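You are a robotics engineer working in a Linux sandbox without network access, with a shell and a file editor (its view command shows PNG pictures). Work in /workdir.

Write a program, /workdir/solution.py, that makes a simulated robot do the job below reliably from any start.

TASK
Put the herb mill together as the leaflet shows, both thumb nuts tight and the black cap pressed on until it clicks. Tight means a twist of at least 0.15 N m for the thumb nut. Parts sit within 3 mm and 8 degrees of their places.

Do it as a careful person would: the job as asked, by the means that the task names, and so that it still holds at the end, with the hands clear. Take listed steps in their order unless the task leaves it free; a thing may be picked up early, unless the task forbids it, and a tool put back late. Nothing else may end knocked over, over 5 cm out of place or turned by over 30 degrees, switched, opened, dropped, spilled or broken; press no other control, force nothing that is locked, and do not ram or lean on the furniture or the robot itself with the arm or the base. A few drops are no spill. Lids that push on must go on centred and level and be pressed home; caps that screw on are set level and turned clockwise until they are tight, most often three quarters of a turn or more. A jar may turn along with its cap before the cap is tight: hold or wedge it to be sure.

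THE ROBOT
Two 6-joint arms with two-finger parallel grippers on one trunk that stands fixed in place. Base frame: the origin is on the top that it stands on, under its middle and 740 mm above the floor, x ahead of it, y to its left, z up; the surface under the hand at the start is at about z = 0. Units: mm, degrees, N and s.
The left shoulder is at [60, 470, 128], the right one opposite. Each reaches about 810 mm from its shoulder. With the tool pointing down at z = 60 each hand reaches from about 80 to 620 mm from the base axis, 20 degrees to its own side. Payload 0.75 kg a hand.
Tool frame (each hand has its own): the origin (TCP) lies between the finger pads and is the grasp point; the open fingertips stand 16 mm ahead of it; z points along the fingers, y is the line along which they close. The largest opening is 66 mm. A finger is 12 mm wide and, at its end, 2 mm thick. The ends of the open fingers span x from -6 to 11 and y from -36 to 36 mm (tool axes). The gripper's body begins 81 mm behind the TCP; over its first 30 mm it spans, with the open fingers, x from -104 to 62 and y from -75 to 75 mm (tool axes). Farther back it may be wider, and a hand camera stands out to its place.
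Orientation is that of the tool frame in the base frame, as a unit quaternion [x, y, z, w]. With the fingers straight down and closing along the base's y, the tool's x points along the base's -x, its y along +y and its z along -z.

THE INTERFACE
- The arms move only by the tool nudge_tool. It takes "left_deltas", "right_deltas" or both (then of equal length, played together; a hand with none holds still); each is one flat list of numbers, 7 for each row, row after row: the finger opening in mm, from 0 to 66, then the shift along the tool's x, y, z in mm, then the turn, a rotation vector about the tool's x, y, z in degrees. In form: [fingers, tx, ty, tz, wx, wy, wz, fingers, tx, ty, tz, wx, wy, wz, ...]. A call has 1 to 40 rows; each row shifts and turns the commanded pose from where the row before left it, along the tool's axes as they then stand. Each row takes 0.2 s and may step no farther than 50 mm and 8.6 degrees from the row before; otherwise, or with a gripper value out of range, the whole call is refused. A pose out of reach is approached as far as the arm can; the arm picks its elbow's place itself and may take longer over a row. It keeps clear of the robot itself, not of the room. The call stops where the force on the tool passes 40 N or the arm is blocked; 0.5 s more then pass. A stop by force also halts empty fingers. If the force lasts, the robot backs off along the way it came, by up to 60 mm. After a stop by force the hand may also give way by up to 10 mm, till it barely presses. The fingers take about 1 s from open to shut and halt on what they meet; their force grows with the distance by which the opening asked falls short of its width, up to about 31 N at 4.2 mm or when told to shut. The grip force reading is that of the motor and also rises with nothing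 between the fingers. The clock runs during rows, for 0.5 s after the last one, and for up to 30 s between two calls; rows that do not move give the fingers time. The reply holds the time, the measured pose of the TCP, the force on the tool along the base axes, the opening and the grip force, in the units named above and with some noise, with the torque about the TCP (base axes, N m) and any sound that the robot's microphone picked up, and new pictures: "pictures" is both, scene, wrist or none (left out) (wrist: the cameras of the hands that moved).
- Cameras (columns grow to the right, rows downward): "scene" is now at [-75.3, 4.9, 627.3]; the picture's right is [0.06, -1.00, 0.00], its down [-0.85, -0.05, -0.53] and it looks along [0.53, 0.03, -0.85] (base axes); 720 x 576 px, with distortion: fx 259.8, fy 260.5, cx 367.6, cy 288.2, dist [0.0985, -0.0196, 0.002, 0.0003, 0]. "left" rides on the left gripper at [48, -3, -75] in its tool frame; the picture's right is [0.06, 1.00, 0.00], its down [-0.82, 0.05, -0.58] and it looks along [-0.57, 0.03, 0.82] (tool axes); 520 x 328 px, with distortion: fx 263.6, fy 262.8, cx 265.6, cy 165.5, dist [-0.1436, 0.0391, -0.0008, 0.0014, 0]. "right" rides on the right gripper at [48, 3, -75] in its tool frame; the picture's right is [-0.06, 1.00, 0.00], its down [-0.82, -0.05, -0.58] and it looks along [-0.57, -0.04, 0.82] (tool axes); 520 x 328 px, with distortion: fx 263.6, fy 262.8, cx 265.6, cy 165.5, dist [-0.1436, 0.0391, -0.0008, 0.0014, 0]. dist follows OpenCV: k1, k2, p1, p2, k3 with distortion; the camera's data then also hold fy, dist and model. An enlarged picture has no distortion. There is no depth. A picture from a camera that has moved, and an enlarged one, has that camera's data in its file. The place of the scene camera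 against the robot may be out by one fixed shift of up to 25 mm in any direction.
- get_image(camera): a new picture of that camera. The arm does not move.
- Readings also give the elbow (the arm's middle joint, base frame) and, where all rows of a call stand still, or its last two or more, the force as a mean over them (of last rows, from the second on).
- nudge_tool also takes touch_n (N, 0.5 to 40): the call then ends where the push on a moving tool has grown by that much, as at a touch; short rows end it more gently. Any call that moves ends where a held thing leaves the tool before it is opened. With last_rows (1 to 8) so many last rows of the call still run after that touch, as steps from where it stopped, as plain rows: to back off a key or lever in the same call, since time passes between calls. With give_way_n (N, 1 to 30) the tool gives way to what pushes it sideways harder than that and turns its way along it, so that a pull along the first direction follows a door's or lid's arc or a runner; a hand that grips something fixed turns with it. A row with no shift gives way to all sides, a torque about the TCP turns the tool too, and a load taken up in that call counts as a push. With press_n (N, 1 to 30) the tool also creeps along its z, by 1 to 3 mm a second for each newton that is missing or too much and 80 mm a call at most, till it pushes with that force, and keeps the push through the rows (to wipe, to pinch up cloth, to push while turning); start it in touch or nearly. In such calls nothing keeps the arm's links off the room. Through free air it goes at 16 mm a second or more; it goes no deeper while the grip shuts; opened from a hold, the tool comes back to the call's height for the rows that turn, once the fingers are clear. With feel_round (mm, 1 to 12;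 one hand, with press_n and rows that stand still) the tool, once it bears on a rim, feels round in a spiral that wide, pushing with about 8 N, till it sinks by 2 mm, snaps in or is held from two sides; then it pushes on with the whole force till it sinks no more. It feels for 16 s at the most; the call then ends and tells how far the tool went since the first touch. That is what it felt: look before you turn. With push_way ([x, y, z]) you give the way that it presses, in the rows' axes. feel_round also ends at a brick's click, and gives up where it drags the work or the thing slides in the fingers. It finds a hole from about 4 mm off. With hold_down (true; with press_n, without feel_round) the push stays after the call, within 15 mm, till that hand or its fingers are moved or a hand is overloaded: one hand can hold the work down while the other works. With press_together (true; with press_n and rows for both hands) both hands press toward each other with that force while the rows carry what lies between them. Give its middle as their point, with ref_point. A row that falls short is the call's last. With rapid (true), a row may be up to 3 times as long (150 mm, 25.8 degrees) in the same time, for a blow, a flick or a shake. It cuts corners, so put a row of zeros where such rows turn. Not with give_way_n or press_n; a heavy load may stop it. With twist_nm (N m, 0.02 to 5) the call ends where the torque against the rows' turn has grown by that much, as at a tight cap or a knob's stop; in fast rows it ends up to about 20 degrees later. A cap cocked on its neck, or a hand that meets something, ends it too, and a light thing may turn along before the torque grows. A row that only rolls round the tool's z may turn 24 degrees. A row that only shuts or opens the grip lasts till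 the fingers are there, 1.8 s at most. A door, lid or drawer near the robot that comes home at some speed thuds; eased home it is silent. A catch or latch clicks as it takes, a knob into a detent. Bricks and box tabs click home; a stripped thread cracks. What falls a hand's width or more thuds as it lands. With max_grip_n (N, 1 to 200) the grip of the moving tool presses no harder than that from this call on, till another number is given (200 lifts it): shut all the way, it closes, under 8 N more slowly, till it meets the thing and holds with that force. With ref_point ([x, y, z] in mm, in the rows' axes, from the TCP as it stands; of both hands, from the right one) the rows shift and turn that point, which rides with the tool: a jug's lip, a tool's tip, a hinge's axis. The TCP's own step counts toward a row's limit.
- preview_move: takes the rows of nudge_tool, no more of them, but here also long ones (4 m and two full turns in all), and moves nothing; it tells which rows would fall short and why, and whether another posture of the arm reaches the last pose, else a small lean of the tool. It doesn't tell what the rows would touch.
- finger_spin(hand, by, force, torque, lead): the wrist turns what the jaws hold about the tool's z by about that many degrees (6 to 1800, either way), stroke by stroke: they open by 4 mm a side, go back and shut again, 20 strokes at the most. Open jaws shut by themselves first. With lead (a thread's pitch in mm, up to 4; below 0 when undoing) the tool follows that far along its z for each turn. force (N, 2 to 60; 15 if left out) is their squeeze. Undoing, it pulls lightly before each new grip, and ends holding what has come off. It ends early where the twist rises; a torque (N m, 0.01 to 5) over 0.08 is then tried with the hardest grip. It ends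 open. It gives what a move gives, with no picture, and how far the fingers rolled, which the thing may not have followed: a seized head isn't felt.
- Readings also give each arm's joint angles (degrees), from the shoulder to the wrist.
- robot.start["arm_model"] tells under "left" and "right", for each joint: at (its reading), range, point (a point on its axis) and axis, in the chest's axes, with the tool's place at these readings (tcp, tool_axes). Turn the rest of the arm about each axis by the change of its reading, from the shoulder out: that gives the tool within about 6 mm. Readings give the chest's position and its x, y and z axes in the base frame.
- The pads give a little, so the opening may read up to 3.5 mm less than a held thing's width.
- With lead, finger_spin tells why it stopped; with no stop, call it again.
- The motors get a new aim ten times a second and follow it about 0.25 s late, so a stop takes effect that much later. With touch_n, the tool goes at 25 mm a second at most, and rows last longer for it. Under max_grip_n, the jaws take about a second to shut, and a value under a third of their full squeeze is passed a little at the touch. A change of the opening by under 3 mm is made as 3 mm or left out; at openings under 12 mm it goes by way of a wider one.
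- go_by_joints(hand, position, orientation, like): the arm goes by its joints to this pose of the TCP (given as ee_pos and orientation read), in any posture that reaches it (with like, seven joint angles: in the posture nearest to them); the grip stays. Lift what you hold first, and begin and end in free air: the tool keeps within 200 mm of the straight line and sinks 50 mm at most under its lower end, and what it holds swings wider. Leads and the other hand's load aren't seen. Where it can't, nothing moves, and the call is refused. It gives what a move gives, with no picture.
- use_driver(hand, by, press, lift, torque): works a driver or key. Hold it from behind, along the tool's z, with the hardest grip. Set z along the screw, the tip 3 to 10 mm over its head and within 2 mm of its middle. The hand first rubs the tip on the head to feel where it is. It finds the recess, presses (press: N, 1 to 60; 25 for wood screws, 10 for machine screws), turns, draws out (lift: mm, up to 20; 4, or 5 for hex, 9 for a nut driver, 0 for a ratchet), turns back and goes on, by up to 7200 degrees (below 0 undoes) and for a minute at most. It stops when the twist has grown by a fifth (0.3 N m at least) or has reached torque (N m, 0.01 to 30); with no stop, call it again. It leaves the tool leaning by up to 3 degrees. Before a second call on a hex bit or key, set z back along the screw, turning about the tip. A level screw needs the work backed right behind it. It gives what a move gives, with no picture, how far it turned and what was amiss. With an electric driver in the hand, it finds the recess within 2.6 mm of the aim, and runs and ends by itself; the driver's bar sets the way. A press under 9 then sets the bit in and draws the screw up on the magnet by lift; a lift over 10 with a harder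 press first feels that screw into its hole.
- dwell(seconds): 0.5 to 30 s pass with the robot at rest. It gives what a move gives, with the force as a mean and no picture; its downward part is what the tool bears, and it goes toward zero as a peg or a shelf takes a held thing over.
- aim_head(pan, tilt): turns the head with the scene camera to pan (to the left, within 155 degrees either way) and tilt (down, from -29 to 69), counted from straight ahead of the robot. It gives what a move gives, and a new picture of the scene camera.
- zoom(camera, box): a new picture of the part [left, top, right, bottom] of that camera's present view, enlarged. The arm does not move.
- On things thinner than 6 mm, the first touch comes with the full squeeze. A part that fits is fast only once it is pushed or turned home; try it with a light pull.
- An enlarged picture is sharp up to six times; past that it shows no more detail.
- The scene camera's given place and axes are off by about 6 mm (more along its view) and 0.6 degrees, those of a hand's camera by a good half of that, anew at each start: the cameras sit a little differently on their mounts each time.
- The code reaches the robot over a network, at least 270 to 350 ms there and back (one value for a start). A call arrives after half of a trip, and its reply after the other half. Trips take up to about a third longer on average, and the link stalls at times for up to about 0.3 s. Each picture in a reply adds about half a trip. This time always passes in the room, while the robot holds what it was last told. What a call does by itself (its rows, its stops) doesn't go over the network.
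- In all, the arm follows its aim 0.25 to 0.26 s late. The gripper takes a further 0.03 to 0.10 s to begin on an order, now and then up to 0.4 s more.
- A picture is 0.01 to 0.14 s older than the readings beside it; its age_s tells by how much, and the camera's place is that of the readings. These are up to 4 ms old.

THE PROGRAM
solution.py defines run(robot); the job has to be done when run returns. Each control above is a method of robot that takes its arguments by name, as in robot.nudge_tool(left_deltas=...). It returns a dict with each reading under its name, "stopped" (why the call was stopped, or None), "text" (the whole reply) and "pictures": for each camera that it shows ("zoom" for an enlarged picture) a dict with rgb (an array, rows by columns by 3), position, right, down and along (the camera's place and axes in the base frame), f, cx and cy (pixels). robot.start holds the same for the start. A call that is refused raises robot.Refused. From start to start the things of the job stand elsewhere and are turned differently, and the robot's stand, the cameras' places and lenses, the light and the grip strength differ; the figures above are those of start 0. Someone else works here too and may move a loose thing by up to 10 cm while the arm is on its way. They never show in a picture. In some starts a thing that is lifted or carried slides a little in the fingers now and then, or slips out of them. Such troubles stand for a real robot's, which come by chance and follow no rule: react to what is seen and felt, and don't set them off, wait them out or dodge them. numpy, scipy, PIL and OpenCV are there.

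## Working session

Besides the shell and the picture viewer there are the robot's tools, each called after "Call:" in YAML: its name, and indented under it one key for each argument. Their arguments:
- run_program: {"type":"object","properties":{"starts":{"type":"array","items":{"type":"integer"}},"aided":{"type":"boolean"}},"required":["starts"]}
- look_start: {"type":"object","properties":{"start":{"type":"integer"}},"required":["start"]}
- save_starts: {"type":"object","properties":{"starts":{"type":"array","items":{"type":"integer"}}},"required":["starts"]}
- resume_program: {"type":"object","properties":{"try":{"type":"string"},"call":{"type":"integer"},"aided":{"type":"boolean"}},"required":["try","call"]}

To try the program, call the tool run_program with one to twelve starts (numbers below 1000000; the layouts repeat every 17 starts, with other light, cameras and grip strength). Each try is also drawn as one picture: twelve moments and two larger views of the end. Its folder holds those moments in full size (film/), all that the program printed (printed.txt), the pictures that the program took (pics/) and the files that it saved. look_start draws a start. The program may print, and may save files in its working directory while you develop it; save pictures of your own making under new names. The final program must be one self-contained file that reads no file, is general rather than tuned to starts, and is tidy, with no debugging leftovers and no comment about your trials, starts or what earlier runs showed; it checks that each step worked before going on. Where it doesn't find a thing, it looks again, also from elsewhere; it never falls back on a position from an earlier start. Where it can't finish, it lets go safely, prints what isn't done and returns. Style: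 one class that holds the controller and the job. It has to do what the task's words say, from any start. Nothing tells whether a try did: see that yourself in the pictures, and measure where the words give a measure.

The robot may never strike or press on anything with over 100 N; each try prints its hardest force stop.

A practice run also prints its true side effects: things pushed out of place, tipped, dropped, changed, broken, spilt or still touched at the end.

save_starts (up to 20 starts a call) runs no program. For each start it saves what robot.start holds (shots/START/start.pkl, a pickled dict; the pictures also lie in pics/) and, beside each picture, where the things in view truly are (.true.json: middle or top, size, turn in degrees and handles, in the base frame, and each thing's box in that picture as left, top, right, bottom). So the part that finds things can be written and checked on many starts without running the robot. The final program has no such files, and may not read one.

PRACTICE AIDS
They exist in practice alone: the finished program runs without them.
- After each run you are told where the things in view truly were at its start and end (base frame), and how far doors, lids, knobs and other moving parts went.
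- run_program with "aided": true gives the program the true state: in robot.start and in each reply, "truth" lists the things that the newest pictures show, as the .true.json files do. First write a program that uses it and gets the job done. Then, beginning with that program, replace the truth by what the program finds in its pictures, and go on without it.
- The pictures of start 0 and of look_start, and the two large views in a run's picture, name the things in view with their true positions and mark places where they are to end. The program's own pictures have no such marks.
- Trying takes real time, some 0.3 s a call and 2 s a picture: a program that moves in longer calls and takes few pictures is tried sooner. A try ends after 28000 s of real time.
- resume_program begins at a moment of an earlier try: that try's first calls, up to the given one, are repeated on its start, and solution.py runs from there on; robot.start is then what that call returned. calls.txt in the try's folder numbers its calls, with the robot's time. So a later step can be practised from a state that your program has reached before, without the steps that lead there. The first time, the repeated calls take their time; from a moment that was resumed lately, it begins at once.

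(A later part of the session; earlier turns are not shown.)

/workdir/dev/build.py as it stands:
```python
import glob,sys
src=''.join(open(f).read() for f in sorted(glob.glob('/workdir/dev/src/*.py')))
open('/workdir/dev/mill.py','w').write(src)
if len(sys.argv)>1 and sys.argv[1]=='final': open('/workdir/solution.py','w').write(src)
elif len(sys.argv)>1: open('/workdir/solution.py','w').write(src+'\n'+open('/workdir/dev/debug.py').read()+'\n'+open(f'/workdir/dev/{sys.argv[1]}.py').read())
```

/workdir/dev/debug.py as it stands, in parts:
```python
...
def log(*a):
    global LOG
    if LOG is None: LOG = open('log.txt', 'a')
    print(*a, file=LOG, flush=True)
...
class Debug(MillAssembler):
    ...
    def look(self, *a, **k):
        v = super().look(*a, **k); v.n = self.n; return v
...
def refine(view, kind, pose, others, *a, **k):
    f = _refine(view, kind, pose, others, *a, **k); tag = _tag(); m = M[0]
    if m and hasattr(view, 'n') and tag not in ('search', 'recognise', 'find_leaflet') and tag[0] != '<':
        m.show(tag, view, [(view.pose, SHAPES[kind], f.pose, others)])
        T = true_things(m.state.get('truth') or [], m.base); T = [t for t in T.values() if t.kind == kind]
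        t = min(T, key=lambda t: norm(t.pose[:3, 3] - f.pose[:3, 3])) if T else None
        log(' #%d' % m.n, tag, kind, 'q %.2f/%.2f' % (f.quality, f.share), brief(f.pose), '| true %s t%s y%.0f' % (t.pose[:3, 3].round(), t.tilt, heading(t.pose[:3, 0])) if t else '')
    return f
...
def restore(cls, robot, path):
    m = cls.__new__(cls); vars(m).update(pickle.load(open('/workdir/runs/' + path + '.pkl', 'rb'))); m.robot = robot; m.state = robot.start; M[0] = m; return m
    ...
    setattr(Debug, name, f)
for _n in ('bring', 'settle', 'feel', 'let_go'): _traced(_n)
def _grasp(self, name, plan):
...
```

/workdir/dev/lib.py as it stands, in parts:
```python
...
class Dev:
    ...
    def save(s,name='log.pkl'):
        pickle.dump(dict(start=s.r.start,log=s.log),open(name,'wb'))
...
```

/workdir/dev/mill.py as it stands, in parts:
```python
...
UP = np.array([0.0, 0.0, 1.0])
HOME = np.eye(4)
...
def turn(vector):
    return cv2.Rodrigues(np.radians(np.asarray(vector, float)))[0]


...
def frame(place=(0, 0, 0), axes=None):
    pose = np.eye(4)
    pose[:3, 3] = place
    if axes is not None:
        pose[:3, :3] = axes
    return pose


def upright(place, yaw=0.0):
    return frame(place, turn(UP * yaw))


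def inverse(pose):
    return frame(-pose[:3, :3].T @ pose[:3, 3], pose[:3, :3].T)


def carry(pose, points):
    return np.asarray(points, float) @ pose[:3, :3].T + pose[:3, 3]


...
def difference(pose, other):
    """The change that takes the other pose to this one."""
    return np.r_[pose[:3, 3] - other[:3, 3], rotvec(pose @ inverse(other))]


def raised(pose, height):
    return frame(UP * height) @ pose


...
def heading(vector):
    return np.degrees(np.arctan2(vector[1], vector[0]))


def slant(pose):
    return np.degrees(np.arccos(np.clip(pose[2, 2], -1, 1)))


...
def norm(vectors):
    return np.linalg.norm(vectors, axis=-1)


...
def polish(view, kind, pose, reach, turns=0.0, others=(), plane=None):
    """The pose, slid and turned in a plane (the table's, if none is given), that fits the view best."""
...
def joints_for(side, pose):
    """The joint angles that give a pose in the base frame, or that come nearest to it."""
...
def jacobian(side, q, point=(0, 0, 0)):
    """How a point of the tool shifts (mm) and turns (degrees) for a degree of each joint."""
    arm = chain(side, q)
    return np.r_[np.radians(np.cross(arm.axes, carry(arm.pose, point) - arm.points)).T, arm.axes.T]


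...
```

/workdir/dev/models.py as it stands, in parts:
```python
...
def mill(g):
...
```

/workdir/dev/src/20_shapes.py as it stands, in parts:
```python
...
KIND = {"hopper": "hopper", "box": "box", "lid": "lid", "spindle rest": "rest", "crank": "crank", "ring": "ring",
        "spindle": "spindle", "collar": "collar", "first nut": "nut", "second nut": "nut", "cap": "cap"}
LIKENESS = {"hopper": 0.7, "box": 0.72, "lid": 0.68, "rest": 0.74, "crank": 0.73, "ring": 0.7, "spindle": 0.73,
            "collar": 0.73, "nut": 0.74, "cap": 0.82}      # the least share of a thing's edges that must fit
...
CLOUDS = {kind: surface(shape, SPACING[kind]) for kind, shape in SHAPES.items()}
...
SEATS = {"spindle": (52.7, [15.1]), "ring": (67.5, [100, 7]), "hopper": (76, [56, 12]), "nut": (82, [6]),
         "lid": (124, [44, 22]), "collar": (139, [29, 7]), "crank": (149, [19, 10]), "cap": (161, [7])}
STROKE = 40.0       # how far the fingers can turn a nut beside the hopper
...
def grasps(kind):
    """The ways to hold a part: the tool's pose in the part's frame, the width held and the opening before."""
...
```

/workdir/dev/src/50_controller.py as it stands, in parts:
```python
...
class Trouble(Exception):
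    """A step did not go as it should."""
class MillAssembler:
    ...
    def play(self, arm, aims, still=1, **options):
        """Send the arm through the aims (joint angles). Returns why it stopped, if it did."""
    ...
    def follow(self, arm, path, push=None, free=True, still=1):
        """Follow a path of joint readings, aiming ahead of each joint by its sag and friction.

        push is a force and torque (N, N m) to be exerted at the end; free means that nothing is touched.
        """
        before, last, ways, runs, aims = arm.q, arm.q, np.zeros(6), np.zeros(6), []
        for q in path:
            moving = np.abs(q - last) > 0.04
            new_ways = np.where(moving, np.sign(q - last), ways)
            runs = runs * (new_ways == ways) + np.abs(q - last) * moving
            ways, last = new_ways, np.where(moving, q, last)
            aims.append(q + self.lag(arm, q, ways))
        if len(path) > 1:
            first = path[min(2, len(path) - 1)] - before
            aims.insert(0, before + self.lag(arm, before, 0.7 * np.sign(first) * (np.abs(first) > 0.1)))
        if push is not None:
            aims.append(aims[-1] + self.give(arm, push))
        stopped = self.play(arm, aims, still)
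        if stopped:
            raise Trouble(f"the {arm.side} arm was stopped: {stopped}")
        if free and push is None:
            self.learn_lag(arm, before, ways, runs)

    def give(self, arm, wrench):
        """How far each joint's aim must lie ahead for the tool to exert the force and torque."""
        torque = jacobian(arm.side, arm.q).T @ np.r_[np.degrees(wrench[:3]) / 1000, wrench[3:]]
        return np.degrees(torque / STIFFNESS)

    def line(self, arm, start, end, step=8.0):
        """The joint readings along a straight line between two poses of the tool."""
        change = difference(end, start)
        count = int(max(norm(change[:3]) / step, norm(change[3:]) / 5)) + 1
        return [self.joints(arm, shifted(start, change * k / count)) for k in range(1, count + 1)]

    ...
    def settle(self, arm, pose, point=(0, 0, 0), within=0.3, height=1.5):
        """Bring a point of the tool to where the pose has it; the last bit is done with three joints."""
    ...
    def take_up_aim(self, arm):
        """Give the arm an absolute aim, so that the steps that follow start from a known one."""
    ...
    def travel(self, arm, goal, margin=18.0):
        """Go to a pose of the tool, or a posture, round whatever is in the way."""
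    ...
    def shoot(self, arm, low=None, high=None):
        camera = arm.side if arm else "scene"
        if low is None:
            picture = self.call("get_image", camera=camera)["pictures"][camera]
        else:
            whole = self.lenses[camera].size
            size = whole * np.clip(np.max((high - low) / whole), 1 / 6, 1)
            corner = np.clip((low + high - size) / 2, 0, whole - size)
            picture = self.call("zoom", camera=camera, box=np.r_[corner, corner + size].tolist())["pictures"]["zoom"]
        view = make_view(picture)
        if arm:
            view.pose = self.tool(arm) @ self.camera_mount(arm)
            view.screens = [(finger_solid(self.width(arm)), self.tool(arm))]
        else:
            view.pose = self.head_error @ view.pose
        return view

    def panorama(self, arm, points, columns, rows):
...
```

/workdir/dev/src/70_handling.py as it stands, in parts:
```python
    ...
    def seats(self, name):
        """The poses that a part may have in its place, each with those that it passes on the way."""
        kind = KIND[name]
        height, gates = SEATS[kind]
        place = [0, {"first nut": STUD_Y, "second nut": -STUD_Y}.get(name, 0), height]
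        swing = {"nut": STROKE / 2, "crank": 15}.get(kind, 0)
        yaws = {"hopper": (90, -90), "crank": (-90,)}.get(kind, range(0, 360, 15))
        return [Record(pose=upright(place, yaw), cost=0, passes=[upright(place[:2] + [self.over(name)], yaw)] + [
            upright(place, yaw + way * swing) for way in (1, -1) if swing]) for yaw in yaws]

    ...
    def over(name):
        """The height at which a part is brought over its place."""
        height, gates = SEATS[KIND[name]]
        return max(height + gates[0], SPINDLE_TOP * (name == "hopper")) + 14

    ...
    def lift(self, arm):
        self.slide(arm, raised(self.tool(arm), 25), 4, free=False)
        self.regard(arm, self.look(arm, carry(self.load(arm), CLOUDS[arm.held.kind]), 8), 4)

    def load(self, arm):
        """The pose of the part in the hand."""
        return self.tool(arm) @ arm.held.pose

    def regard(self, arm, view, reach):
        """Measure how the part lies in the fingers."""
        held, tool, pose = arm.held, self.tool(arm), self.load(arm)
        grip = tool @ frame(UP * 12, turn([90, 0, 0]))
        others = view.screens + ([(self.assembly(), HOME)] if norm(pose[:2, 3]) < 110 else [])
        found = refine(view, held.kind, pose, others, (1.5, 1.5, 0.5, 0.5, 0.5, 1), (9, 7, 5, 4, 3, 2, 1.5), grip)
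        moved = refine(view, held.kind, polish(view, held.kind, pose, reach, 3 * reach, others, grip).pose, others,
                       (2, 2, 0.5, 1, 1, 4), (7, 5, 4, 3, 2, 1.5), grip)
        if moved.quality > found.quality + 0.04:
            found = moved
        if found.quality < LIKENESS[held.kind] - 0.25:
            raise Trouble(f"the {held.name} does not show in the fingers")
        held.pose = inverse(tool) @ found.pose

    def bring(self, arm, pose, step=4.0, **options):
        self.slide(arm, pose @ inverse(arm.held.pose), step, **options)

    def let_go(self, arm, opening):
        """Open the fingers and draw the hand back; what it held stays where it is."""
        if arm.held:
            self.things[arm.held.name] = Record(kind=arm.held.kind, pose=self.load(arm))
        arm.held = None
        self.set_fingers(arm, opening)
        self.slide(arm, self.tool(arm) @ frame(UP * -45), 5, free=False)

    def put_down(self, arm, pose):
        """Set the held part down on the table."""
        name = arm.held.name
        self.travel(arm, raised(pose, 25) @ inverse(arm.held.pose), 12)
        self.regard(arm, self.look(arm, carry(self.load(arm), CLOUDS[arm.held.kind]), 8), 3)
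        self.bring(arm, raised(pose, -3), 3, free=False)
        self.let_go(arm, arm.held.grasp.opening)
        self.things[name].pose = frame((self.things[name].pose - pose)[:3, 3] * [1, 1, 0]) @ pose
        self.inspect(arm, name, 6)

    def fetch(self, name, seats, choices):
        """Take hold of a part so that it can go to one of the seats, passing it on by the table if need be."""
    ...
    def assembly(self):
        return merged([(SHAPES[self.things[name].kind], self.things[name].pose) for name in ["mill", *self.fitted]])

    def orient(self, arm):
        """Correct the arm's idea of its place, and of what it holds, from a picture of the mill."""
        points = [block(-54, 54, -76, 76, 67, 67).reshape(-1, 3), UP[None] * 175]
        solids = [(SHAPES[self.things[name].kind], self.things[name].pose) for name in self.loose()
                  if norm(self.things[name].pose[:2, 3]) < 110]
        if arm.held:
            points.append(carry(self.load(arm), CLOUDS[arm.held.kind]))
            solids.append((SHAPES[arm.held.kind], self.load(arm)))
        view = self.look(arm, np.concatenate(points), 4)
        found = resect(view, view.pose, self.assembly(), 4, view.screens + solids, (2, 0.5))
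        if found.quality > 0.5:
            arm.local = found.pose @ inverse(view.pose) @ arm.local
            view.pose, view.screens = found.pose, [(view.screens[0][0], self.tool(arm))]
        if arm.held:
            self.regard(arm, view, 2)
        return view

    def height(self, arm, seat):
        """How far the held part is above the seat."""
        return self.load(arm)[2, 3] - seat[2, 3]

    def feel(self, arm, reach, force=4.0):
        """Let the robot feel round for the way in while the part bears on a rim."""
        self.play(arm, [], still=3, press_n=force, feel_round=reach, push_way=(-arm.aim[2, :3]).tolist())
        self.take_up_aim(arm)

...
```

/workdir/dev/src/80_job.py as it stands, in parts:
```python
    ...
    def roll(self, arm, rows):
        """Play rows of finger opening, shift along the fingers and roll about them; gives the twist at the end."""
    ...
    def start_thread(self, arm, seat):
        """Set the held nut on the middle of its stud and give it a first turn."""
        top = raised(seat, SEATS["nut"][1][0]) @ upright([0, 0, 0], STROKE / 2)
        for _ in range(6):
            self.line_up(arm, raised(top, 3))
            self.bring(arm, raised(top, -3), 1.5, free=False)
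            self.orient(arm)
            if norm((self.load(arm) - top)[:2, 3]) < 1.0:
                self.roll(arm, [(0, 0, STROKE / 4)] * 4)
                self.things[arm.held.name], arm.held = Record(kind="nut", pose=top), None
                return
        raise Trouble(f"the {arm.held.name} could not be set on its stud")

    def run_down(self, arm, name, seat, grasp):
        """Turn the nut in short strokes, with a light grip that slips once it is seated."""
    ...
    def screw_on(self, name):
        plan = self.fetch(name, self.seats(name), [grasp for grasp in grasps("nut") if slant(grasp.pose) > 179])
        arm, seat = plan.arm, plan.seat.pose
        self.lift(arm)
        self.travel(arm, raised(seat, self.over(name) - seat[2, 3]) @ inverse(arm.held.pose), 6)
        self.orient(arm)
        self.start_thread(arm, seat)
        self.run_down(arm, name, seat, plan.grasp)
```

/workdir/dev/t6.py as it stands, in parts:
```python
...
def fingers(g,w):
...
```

View /workdir/m.png

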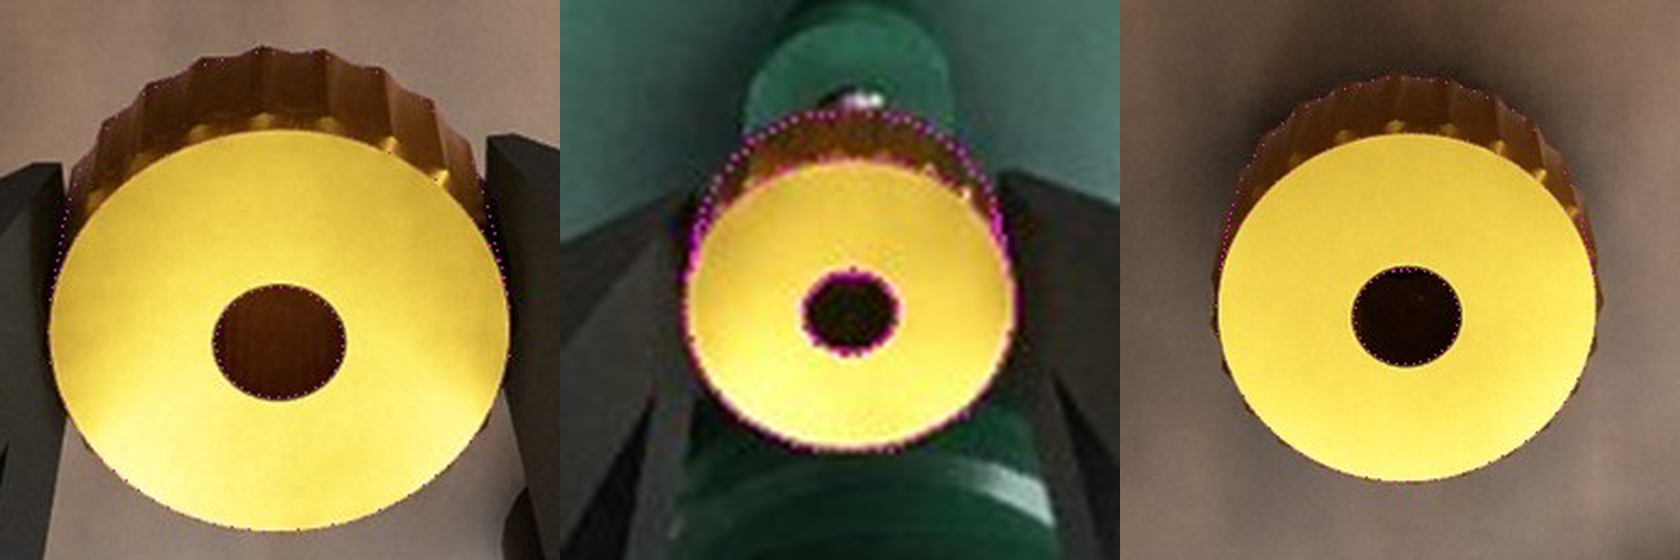

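```bash
cd /workdir/dev; python3 - <<'E'
p='/workdir/dev/src/70_handling.py'; s=open(p).read()
s=s.replace('''        self.regard(arm, self.look(arm, carry(self.load(arm), CLOUDS[arm.held.kind]), 8), 4)
''','''        self.regard(arm)
''').replace('''        self.regard(arm, self.look(arm, carry(self.load(arm), CLOUDS[arm.held.kind]), 8), 3)
''','''        self.regard(arm)
''')
a=s.index("    def regard(self"); b=s.index("    def bring(self")
s=s[:a]+'''    def regard(self, arm):
        """Measure how the part lies in the fingers."""
        held, tool, pose = arm.held, self.tool(arm), self.load(arm)
        view = self.look(arm, carry(pose, CLOUDS[held.kind]), 7)
        grip = tool @ frame(UP * 12, turn([90, 0, 0]))
        others = view.screens + ([(self.assembly(), HOME)] if norm(pose[:2, 3]) < 110 else [])
        found = refine(view, held.kind, pose, others, (1.5, 1.5, 0.5, 0.5, 0.5, 1), (14, 9, 7, 5, 3, 2, 1.5), grip)
        moved = refine(view, held.kind, polish(view, held.kind, pose, 5, 14, others, grip).pose, others,
                       (2, 2, 0.5, 1, 1, 4), (9, 7, 5, 3, 2, 1.5), grip)
        if moved.quality > found.quality + 0.04:
            found = moved
        if found.quality < LIKENESS[held.kind] - 0.25:
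            raise Trouble(f"the {held.name} does not show in the fingers")
        held.pose = inverse(tool) @ found.pose

'''+s[b:]
s=s.replace('''        if arm.held:
            self.regard(arm, view, 2)
        return view
''','''        return view
''').replace("Correct the arm's idea of its place, and of what it holds, from a picture of the mill.","Correct the arm's idea of its place from a picture of the mill.")
a=s.index("    def feel(self")
s=s[:a]+'''    def bear(self, arm, force, path=(), **options):
        """Have the robot press straight down with the force, while the arm follows the path."""
        aims = [q + joints_for(arm.side, arm.aim) - arm.q for q in path]
        self.play(arm, aims, 4, press_n=force, push_way=(-arm.aim[2, :3]).tolist(), **options)
        self.take_up_aim(arm)

    def wiggle(self, arm, seat, angle):
        """Turn the held part to and fro about its axis while it bears down, and end at the seat's heading."""
        level = raised(seat, self.height(arm, seat))
        poses = [self.tool(arm)] + [level @ upright([0, 0, 0], way * angle) @ inverse(arm.held.pose)
                                    for way in (0, 1, 0, -1, 0)]
        self.bear(arm, 3, [q for a, b in zip(poses, poses[1:]) for q in self.line(arm, a, b, 1.5)])

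    def line_up(self, arm, pose):
        """Hold the part just clear of where it is to enter, right over it."""
        self.bring(arm, pose, free=False)
        self.orient(arm)
        self.regard(arm)
        self.settle(arm, pose @ inverse(arm.held.pose), arm.held.pose[:3, 3], 0.6, 1.5)

    def enter(self, arm, seat, gate, tactics):
        """Lower the held part past the height above its seat at which it has to find a hole or a pin.

        Where it stays on the rim, the tactics are tried in turn: to feel round, or to wiggle by an angle.
        """
        for _ in range(4):
            self.line_up(arm, raised(seat, gate + 4))
            self.bring(arm, raised(seat, gate - 2.5), 2, push=3)
            for tactic in tactics:
                if self.height(arm, seat) < gate - 2.5:
                    return
                if tactic == "feel":
                    self.bear(arm, 4, feel_round=3)
                else:
                    self.wiggle(arm, seat, tactic)
            if self.height(arm, seat) < gate - 2.5:
                return
        raise Trouble(f"the {arm.held.name} does not find its way onto the mill")

    def confirm(self, arm, name, seat):
        """Look at a part that was let go of, and count it as fitted if it sits in its place."""
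        view, thing = self.orient(arm), self.things[name]
        others = view.screens + [(self.assembly(), HOME)]
        found = refine(view, thing.kind, seat, others, (0.6, 0.6, 3, 3, 3, 3), (12, 9, 7, 5, 4, 3, 2, 1.5))
        thing.pose = found.pose
        miss = difference(found.pose, seat)
        if found.quality < 0.5 or norm(miss[:3]) > 2 or norm(miss[3:]) > 5:
            raise Trouble(f"the {name} does not sit in its place")
        thing.pose = seat
        self.fitted.append(name)

    def carry_over(self, name, choices):
        """Take a part and hold it over its place."""
        plan = self.fetch(name, self.seats(name), choices)
        arm, seat = plan.arm, plan.seat.pose
        self.lift(arm)
        self.travel(arm, raised(seat, self.over(name) - seat[2, 3]) @ inverse(arm.held.pose), 12)
        self.orient(arm)
        return arm, seat

    def set_on(self, name):
        """Bring a part over the mill and lower it onto its seat."""
        arm, seat = self.carry_over(name, grasps(KIND[name]))
        gates = SEATS[KIND[name]][1]
        for gate in gates:
            last = {"hopper": ("feel", 2.5), "crank": (15, 33)}.get(name) if gate == gates[-1] else None
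            self.enter(arm, seat, gate, last or ("feel",))
        self.bring(arm, raised(seat, -1), 3, push=4)
        self.follow(arm, [arm.q], free=False)
        self.let_go(arm, arm.held.grasp.opening)
        self.confirm(arm, name, seat)
'''
s=s.replace('"crank": 15}','"crank": 33}')
open(p,'w').write(s)

p='/workdir/dev/src/50_controller.py'; s=open(p).read()
s=s.replace("push is a force and torque (N, N m) to be exerted at the end; free means that nothing is touched.","push is a downward force to be exerted at the end; free means that nothing is touched.")
s=s.replace("self.give(arm, push))","self.give(arm, UP * -push))")
s=s.replace('''    def give(self, arm, wrench):
        """How far each joint's aim must lie ahead for the tool to exert the force and torque."""
        torque = jacobian(arm.side, arm.q).T @ np.r_[np.degrees(wrench[:3]) / 1000, wrench[3:]]
''','''    def give(self, arm, force):
        """How far each joint's aim must lie ahead for the fingertips to exert the force."""
        torque = jacobian(arm.side, arm.q, UP * 12)[:3].T @ np.degrees(force) / 1000
''')
open(p,'w').write(s)

p='/workdir/dev/src/20_shapes.py'; s=open(p).read()
s=s.replace('"lid": (124, [44, 22]), "collar": (139, [29, 7])','"lid": (124, [44]), "collar": (139, [29])')
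open(p,'w').write(s)

p='/workdir/dev/src/80_job.py'; s=open(p).read()
s=s.replace('''            self.line_up(arm, raised(top, 3))
            self.bring(arm, raised(top, -3), 1.5, free=False)
            self.orient(arm)
''','''            self.line_up(arm, raised(top, 6))
            self.bring(arm, raised(top, -0.5), 1.5, push=3)
''').replace("top)[:2, 3]) < 1.0","top)[:2, 3]) < 1.3")
a=s.index("        plan = self.fetch(name")
s=s[:a]+'''        arm, seat = self.carry_over(name, [grasp for grasp in grasps("nut") if slant(grasp.pose) > 179])
        grasp = arm.held.grasp
        self.start_thread(arm, seat)
        self.run_down(arm, name, seat, grasp)
        return arm, seat
'''
open(p,'w').write(s)
p='/workdir/dev/debug.py'; s=open(p).read()
s=s.replace("('bring', 'settle', 'feel', 'let_go')","('bring', 'settle', 'bear', 'let_go')")
open(p,'w').write(s)
E
cat > x7.py <<'E'
def run(robot):
    m=restore(Debug,robot,'024_start3/st/hopper'); m.things['hopper'].pose[2,3]=76
    try:
        arm,seat=m.screw_on('second nut')
        m.roll(arm,[(29,0,0),(29,0,-20),(0,0,0)])
        for k in range(8):
            t=m.roll(arm,[(0,0,0.7)]); log('   twist',t,joints_for(arm.side,arm.aim)-arm.q,arm.q[5]); 
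            if abs(t)>.45: break
        m.let_go(arm,30); m.confirm(arm,'second nut',seat); m.save('nut')
        for name in ('lid','collar','crank'): m.set_on(name); m.save(name)
    except Exception: log(traceback.format_exc()); print('EXC')
E
python3 build.py x7
```

```text
(no output)
```

Call:
resume_program:
  try: "024_start3"
  call: 153
  aided: true

```text
start 3: the program ran to its end; ended at 375 s after 35 calls; force stops 1, the hardest at 40 N; side effects: hm nut1 is still touched; picture: runs/031_start3/film.png
truly, at the start (base frame, mm): mill box middle [208.0, 121.0, 19.0], turned 71.0 degrees; burr spindle middle [486.0, -112.0, 58.0], turned 164.0 degrees; burr ring middle [338.0, -116.0, 10.0], turned -105.0 degrees; mill hopper middle [463.0, 61.0, 24.0], turned 86.0 degrees; hopper lid middle [312.0, 251.0, 8.0], turned 37.0 degrees; setting collar middle [436.0, -292.0, 5.0], turned 113.0 degrees; crank handle middle [336.0, -243.0, 17.0], turned 114.0 degrees; thumb nut middle [273.0, -197.0, 7.0], turned 85.0 degrees; thumb nut middle [248.0, -64.0, 7.0], turned -82.0 degrees; spindle cap middle [224.0, -22.0, 8.0], turned 61.0 degrees; spindle rest middle [420.0, -130.0, 11.0], turned -90.0 degrees; leaflet middle [631.0, -1.0, 133.0], turned -88.0 degrees
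truly, at the end (base frame, mm): mill box middle [208.0, 121.0, 19.0], turned 71.0 degrees; burr spindle middle [350.0, 30.0, 111.0], turned 150.0 degrees; burr ring middle [350.0, 30.0, 78.0], turned -165.0 degrees; mill hopper middle [351.0, 30.0, 100.0], turned 90.0 degrees; hopper lid middle [312.0, 251.0, 8.0], turned 37.0 degrees; setting collar middle [436.0, -292.0, 5.0], turned 113.0 degrees; crank handle middle [336.0, -243.0, 17.0], turned 114.0 degrees; thumb nut middle [273.0, -197.0, 7.0], turned 85.0 degrees; thumb nut middle [350.0, -30.0, 95.0], turned -58.0 degrees; spindle cap middle [224.0, -22.0, 8.0], turned 61.0 degrees; spindle rest middle [420.0, -130.0, 11.0], turned -90.0 degrees; leaflet middle [631.0, -1.0, 133.0], turned -88.0 degrees
EXC
```

```bash
cd /workdir; cat runs/031_start3/log.txt | tail -60; cat runs/031_start3/calls.txt | tail -40
```

```text
PLAN second nut right cost 4.5 lean 0 to [  0. -60.  82.] [array([ 65.,  27.,  93.,  -1.,  61., -25.]), array([ 57.,  38.,  57.,  -1.,  86., -33.])]
 #157 inspect nut q 0.95/1.00 [-103.2  -92.8   -1.5] t0.2 y0.0 | true [-102.  -94.    0.] t0 y-82
 #159 inspect nut q 0.92/1.00 [-103.5  -92.9   -1.5] t0.4 y0.0 | true [-102.  -94.    0.] t0 y-82
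 #162 settle t336 tool [-104.2  -93.3   18.2] F [-1.1  0.1 -3.4] Mz -0.08 w 37.0 lag [-0.2 -2.  -0.6 -0.  -0.4 -0.2]
 #165 regard nut q 0.91/1.00 [-103.2  -91.6   24.2] t0.4 y0.5 | true [-102.  -93.   25.] t0 y-82
 #165 regard nut q 0.90/1.00 [-103.3  -91.5   24.1] t0.3 y0.5 | true [-102.  -93.   25.] t0 y-82
 #167 orient q 0.84 [-0.48 -0.51  2.04 -0.21 -0.29 -0.09]
 #168 bring t348 [ -0.  -59.9  92.3] t0.1 y19.9 F [ 0.  -1.3  1.5] Mz -0.07 w 22.7 lag [-0.  -0.4 -0.8  0.1  0.4 -0.4]
 #169 orient q 0.87 [ 0.31 -0.05 -0.16 -0.07  0.   -0.18]
 #170 regard nut q 0.89/1.00 [  0.5 -60.   92.2] t0.2 y19.7 | true [  1. -60.  91.] t1 y-62
 #170 regard nut q 0.88/1.00 [  0.4 -59.8  92. ] t0.3 y19.7 | true [  1. -60.  91.] t1 y-62
 #174 settle t354 [ -0.5 -59.9  94.1] t0.6 y19.7 F [0.5 0.5 0.1] Mz -0.02 w 22.7 lag [-0.1 -1.2 -1.4 -0.2  0.2 -0.1]
 #175 bring t357 [  0.9 -58.7  89. ] t0.6 y20.0 F [5.4 7.6 1.7] Mz -0.04 w 22.7 lag [ 0.3 -1.6 -0.8 -0.2  0.5 -0.3]
 #176 bring t359 [  1.  -58.8  93.9] t0.5 y19.9 F [-3.8 -6.2 -1.4] Mz 0.06 w 22.7 lag [ 0.1 -0.4 -1.7  0.1  0.6  0.1]
 #177 orient q 0.87 [-0.26  0.13  0.55  0.   -0.13  0.04]
 #178 regard nut q 0.90/1.00 [  1.  -58.7  94.5] t0.6 y19.9 | true [  2. -58.  94.] t1 y-62
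 #178 regard nut q 0.89/1.00 [  0.9 -58.5  94.2] t0.7 y19.9 | true [  2. -58.  94.] t1 y-62
 #180 settle t362 [  0.3 -59.8  93.4] t0.4 y19.9 F [-3.9 -7.3 -1.5] Mz -0.02 w 22.7 lag [-0.  -0.6 -1.1 -0.   0.  -0. ]
 #181 bring t365 [ -1.5 -59.2  88.9] t0.3 y20.3 F [3.5 7.4 1.1] Mz -0.05 w 22.4 lag [-0.4 -1.6 -0.9 -0.1  0.2 -0.1]
 #182 bring t366 [  1.3 -58.3  94.1] t0.3 y19.9 F [-4.1 -5.6 -2.5] Mz 0.01 w 22.4 lag [-0.4 -0.8 -1.2  0.   0.1  0.2]
 #183 orient q 0.86 [ 0.24  0.07  0.3  -0.04 -0.02 -0.09]
 #184 regard nut q 0.86/1.00 [  2.  -59.3  93.9] t0.8 y19.8 | true [  3. -59.  93.] t1 y-58
 #184 regard nut q 0.86/0.99 [  2.  -59.2  93.8] t1.0 y19.8 | true [  3. -59.  93.] t1 y-58
 #187 settle t372 [  0.6 -59.9  95.2] t0.5 y19.9 F [-3.1 -3.3 -2.1] Mz 0.01 w 22.4 lag [-0.1 -1.4 -1.1  0.2  0.1 -0.1]
  #188 nudge_tool stops so far: 1, the hardest at 40 N | stopped in row 9 (right hand): the force on the tool passed its limit at 40 N (the readings are from after the stop); the commanded pose is now the measured one
Traceback (most recent call last):
  File "solution.py", line 1633, in run
    arm,seat=m.screw_on('second nut')
             ~~~~~~~~~~^^^^^^^^^^^^^^
  File "solution.py", line 1527, in screw_on
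    self.start_thread(arm, seat)
    ~~~~~~~~~~~~~~~~~^^^^^^^^^^^
  File "solution.py", line 1501, in start_thread
    self.bring(arm, raised(top, -0.5), 1.5, push=3)
    ~~~~~~~~~~^^^^^^^^^^^^^^^^^^^^^^^^^^^^^^^^^^^^^
  File "solution.py", line 1614, in f
    r = getattr(MillAssembler, name)(self, arm, *a, **k)
  File "solution.py", line 1344, in bring
    self.slide(arm, pose @ inverse(arm.held.pose), step, **options)
    ~~~~~~~~~~^^^^^^^^^^^^^^^^^^^^^^^^^^^^^^^^^^^^^^^^^^^^^^^^^^^^^
  File "solution.py", line 839, in slide
    self.follow(arm, self.line(arm, self.tool(arm), pose, step), **options)
    ~~~~~~~~~~~^^^^^^^^^^^^^^^^^^^^^^^^^^^^^^^^^^^^^^^^^^^^^^^^^^^^^^^^^^^^
  File "solution.py", line 823, in follow
    raise Trouble(f"the {arm.side} arm was stopped: {stopped}")
<run_path>.Trouble: the right arm was stopped: stopped in row 9 (right hand): the force on the tool passed its limit at 40 N (the readings are from after the stop); the commanded pose is now the measured one

149 308.0 s nudge_tool
150 309.3 s nudge_tool
151 310.7 s nudge_tool
152 313.9 s nudge_tool
153 314.3 s zoom
154 320.8 s nudge_tool
155 322.5 s nudge_tool
156 328.4 s nudge_tool
157 328.7 s zoom
158 331.1 s nudge_tool
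159 331.4 s zoom
160 333.9 s nudge_tool
161 335.1 s nudge_tool
162 336.4 s nudge_tool
163 338.0 s nudge_tool
164 340.7 s nudge_tool
165 341.0 s zoom
166 344.8 s nudge_tool
167 345.1 s zoom
168 347.9 s nudge_tool
169 348.3 s zoom
170 349.2 s zoom
171 350.7 s nudge_tool
172 351.9 s nudge_tool
173 353.2 s nudge_tool
174 354.5 s nudge_tool
175 356.9 s nudge_tool
176 358.6 s nudge_tool
177 358.9 s zoom
178 359.7 s zoom
179 361.2 s nudge_tool
180 362.4 s nudge_tool
181 364.7 s nudge_tool
182 366.4 s nudge_tool
183 366.7 s zoom
184 367.5 s zoom
185 369.0 s nudge_tool
186 370.3 s nudge_tool
187 371.5 s nudge_tool
188 374.4 s nudge_tool
```

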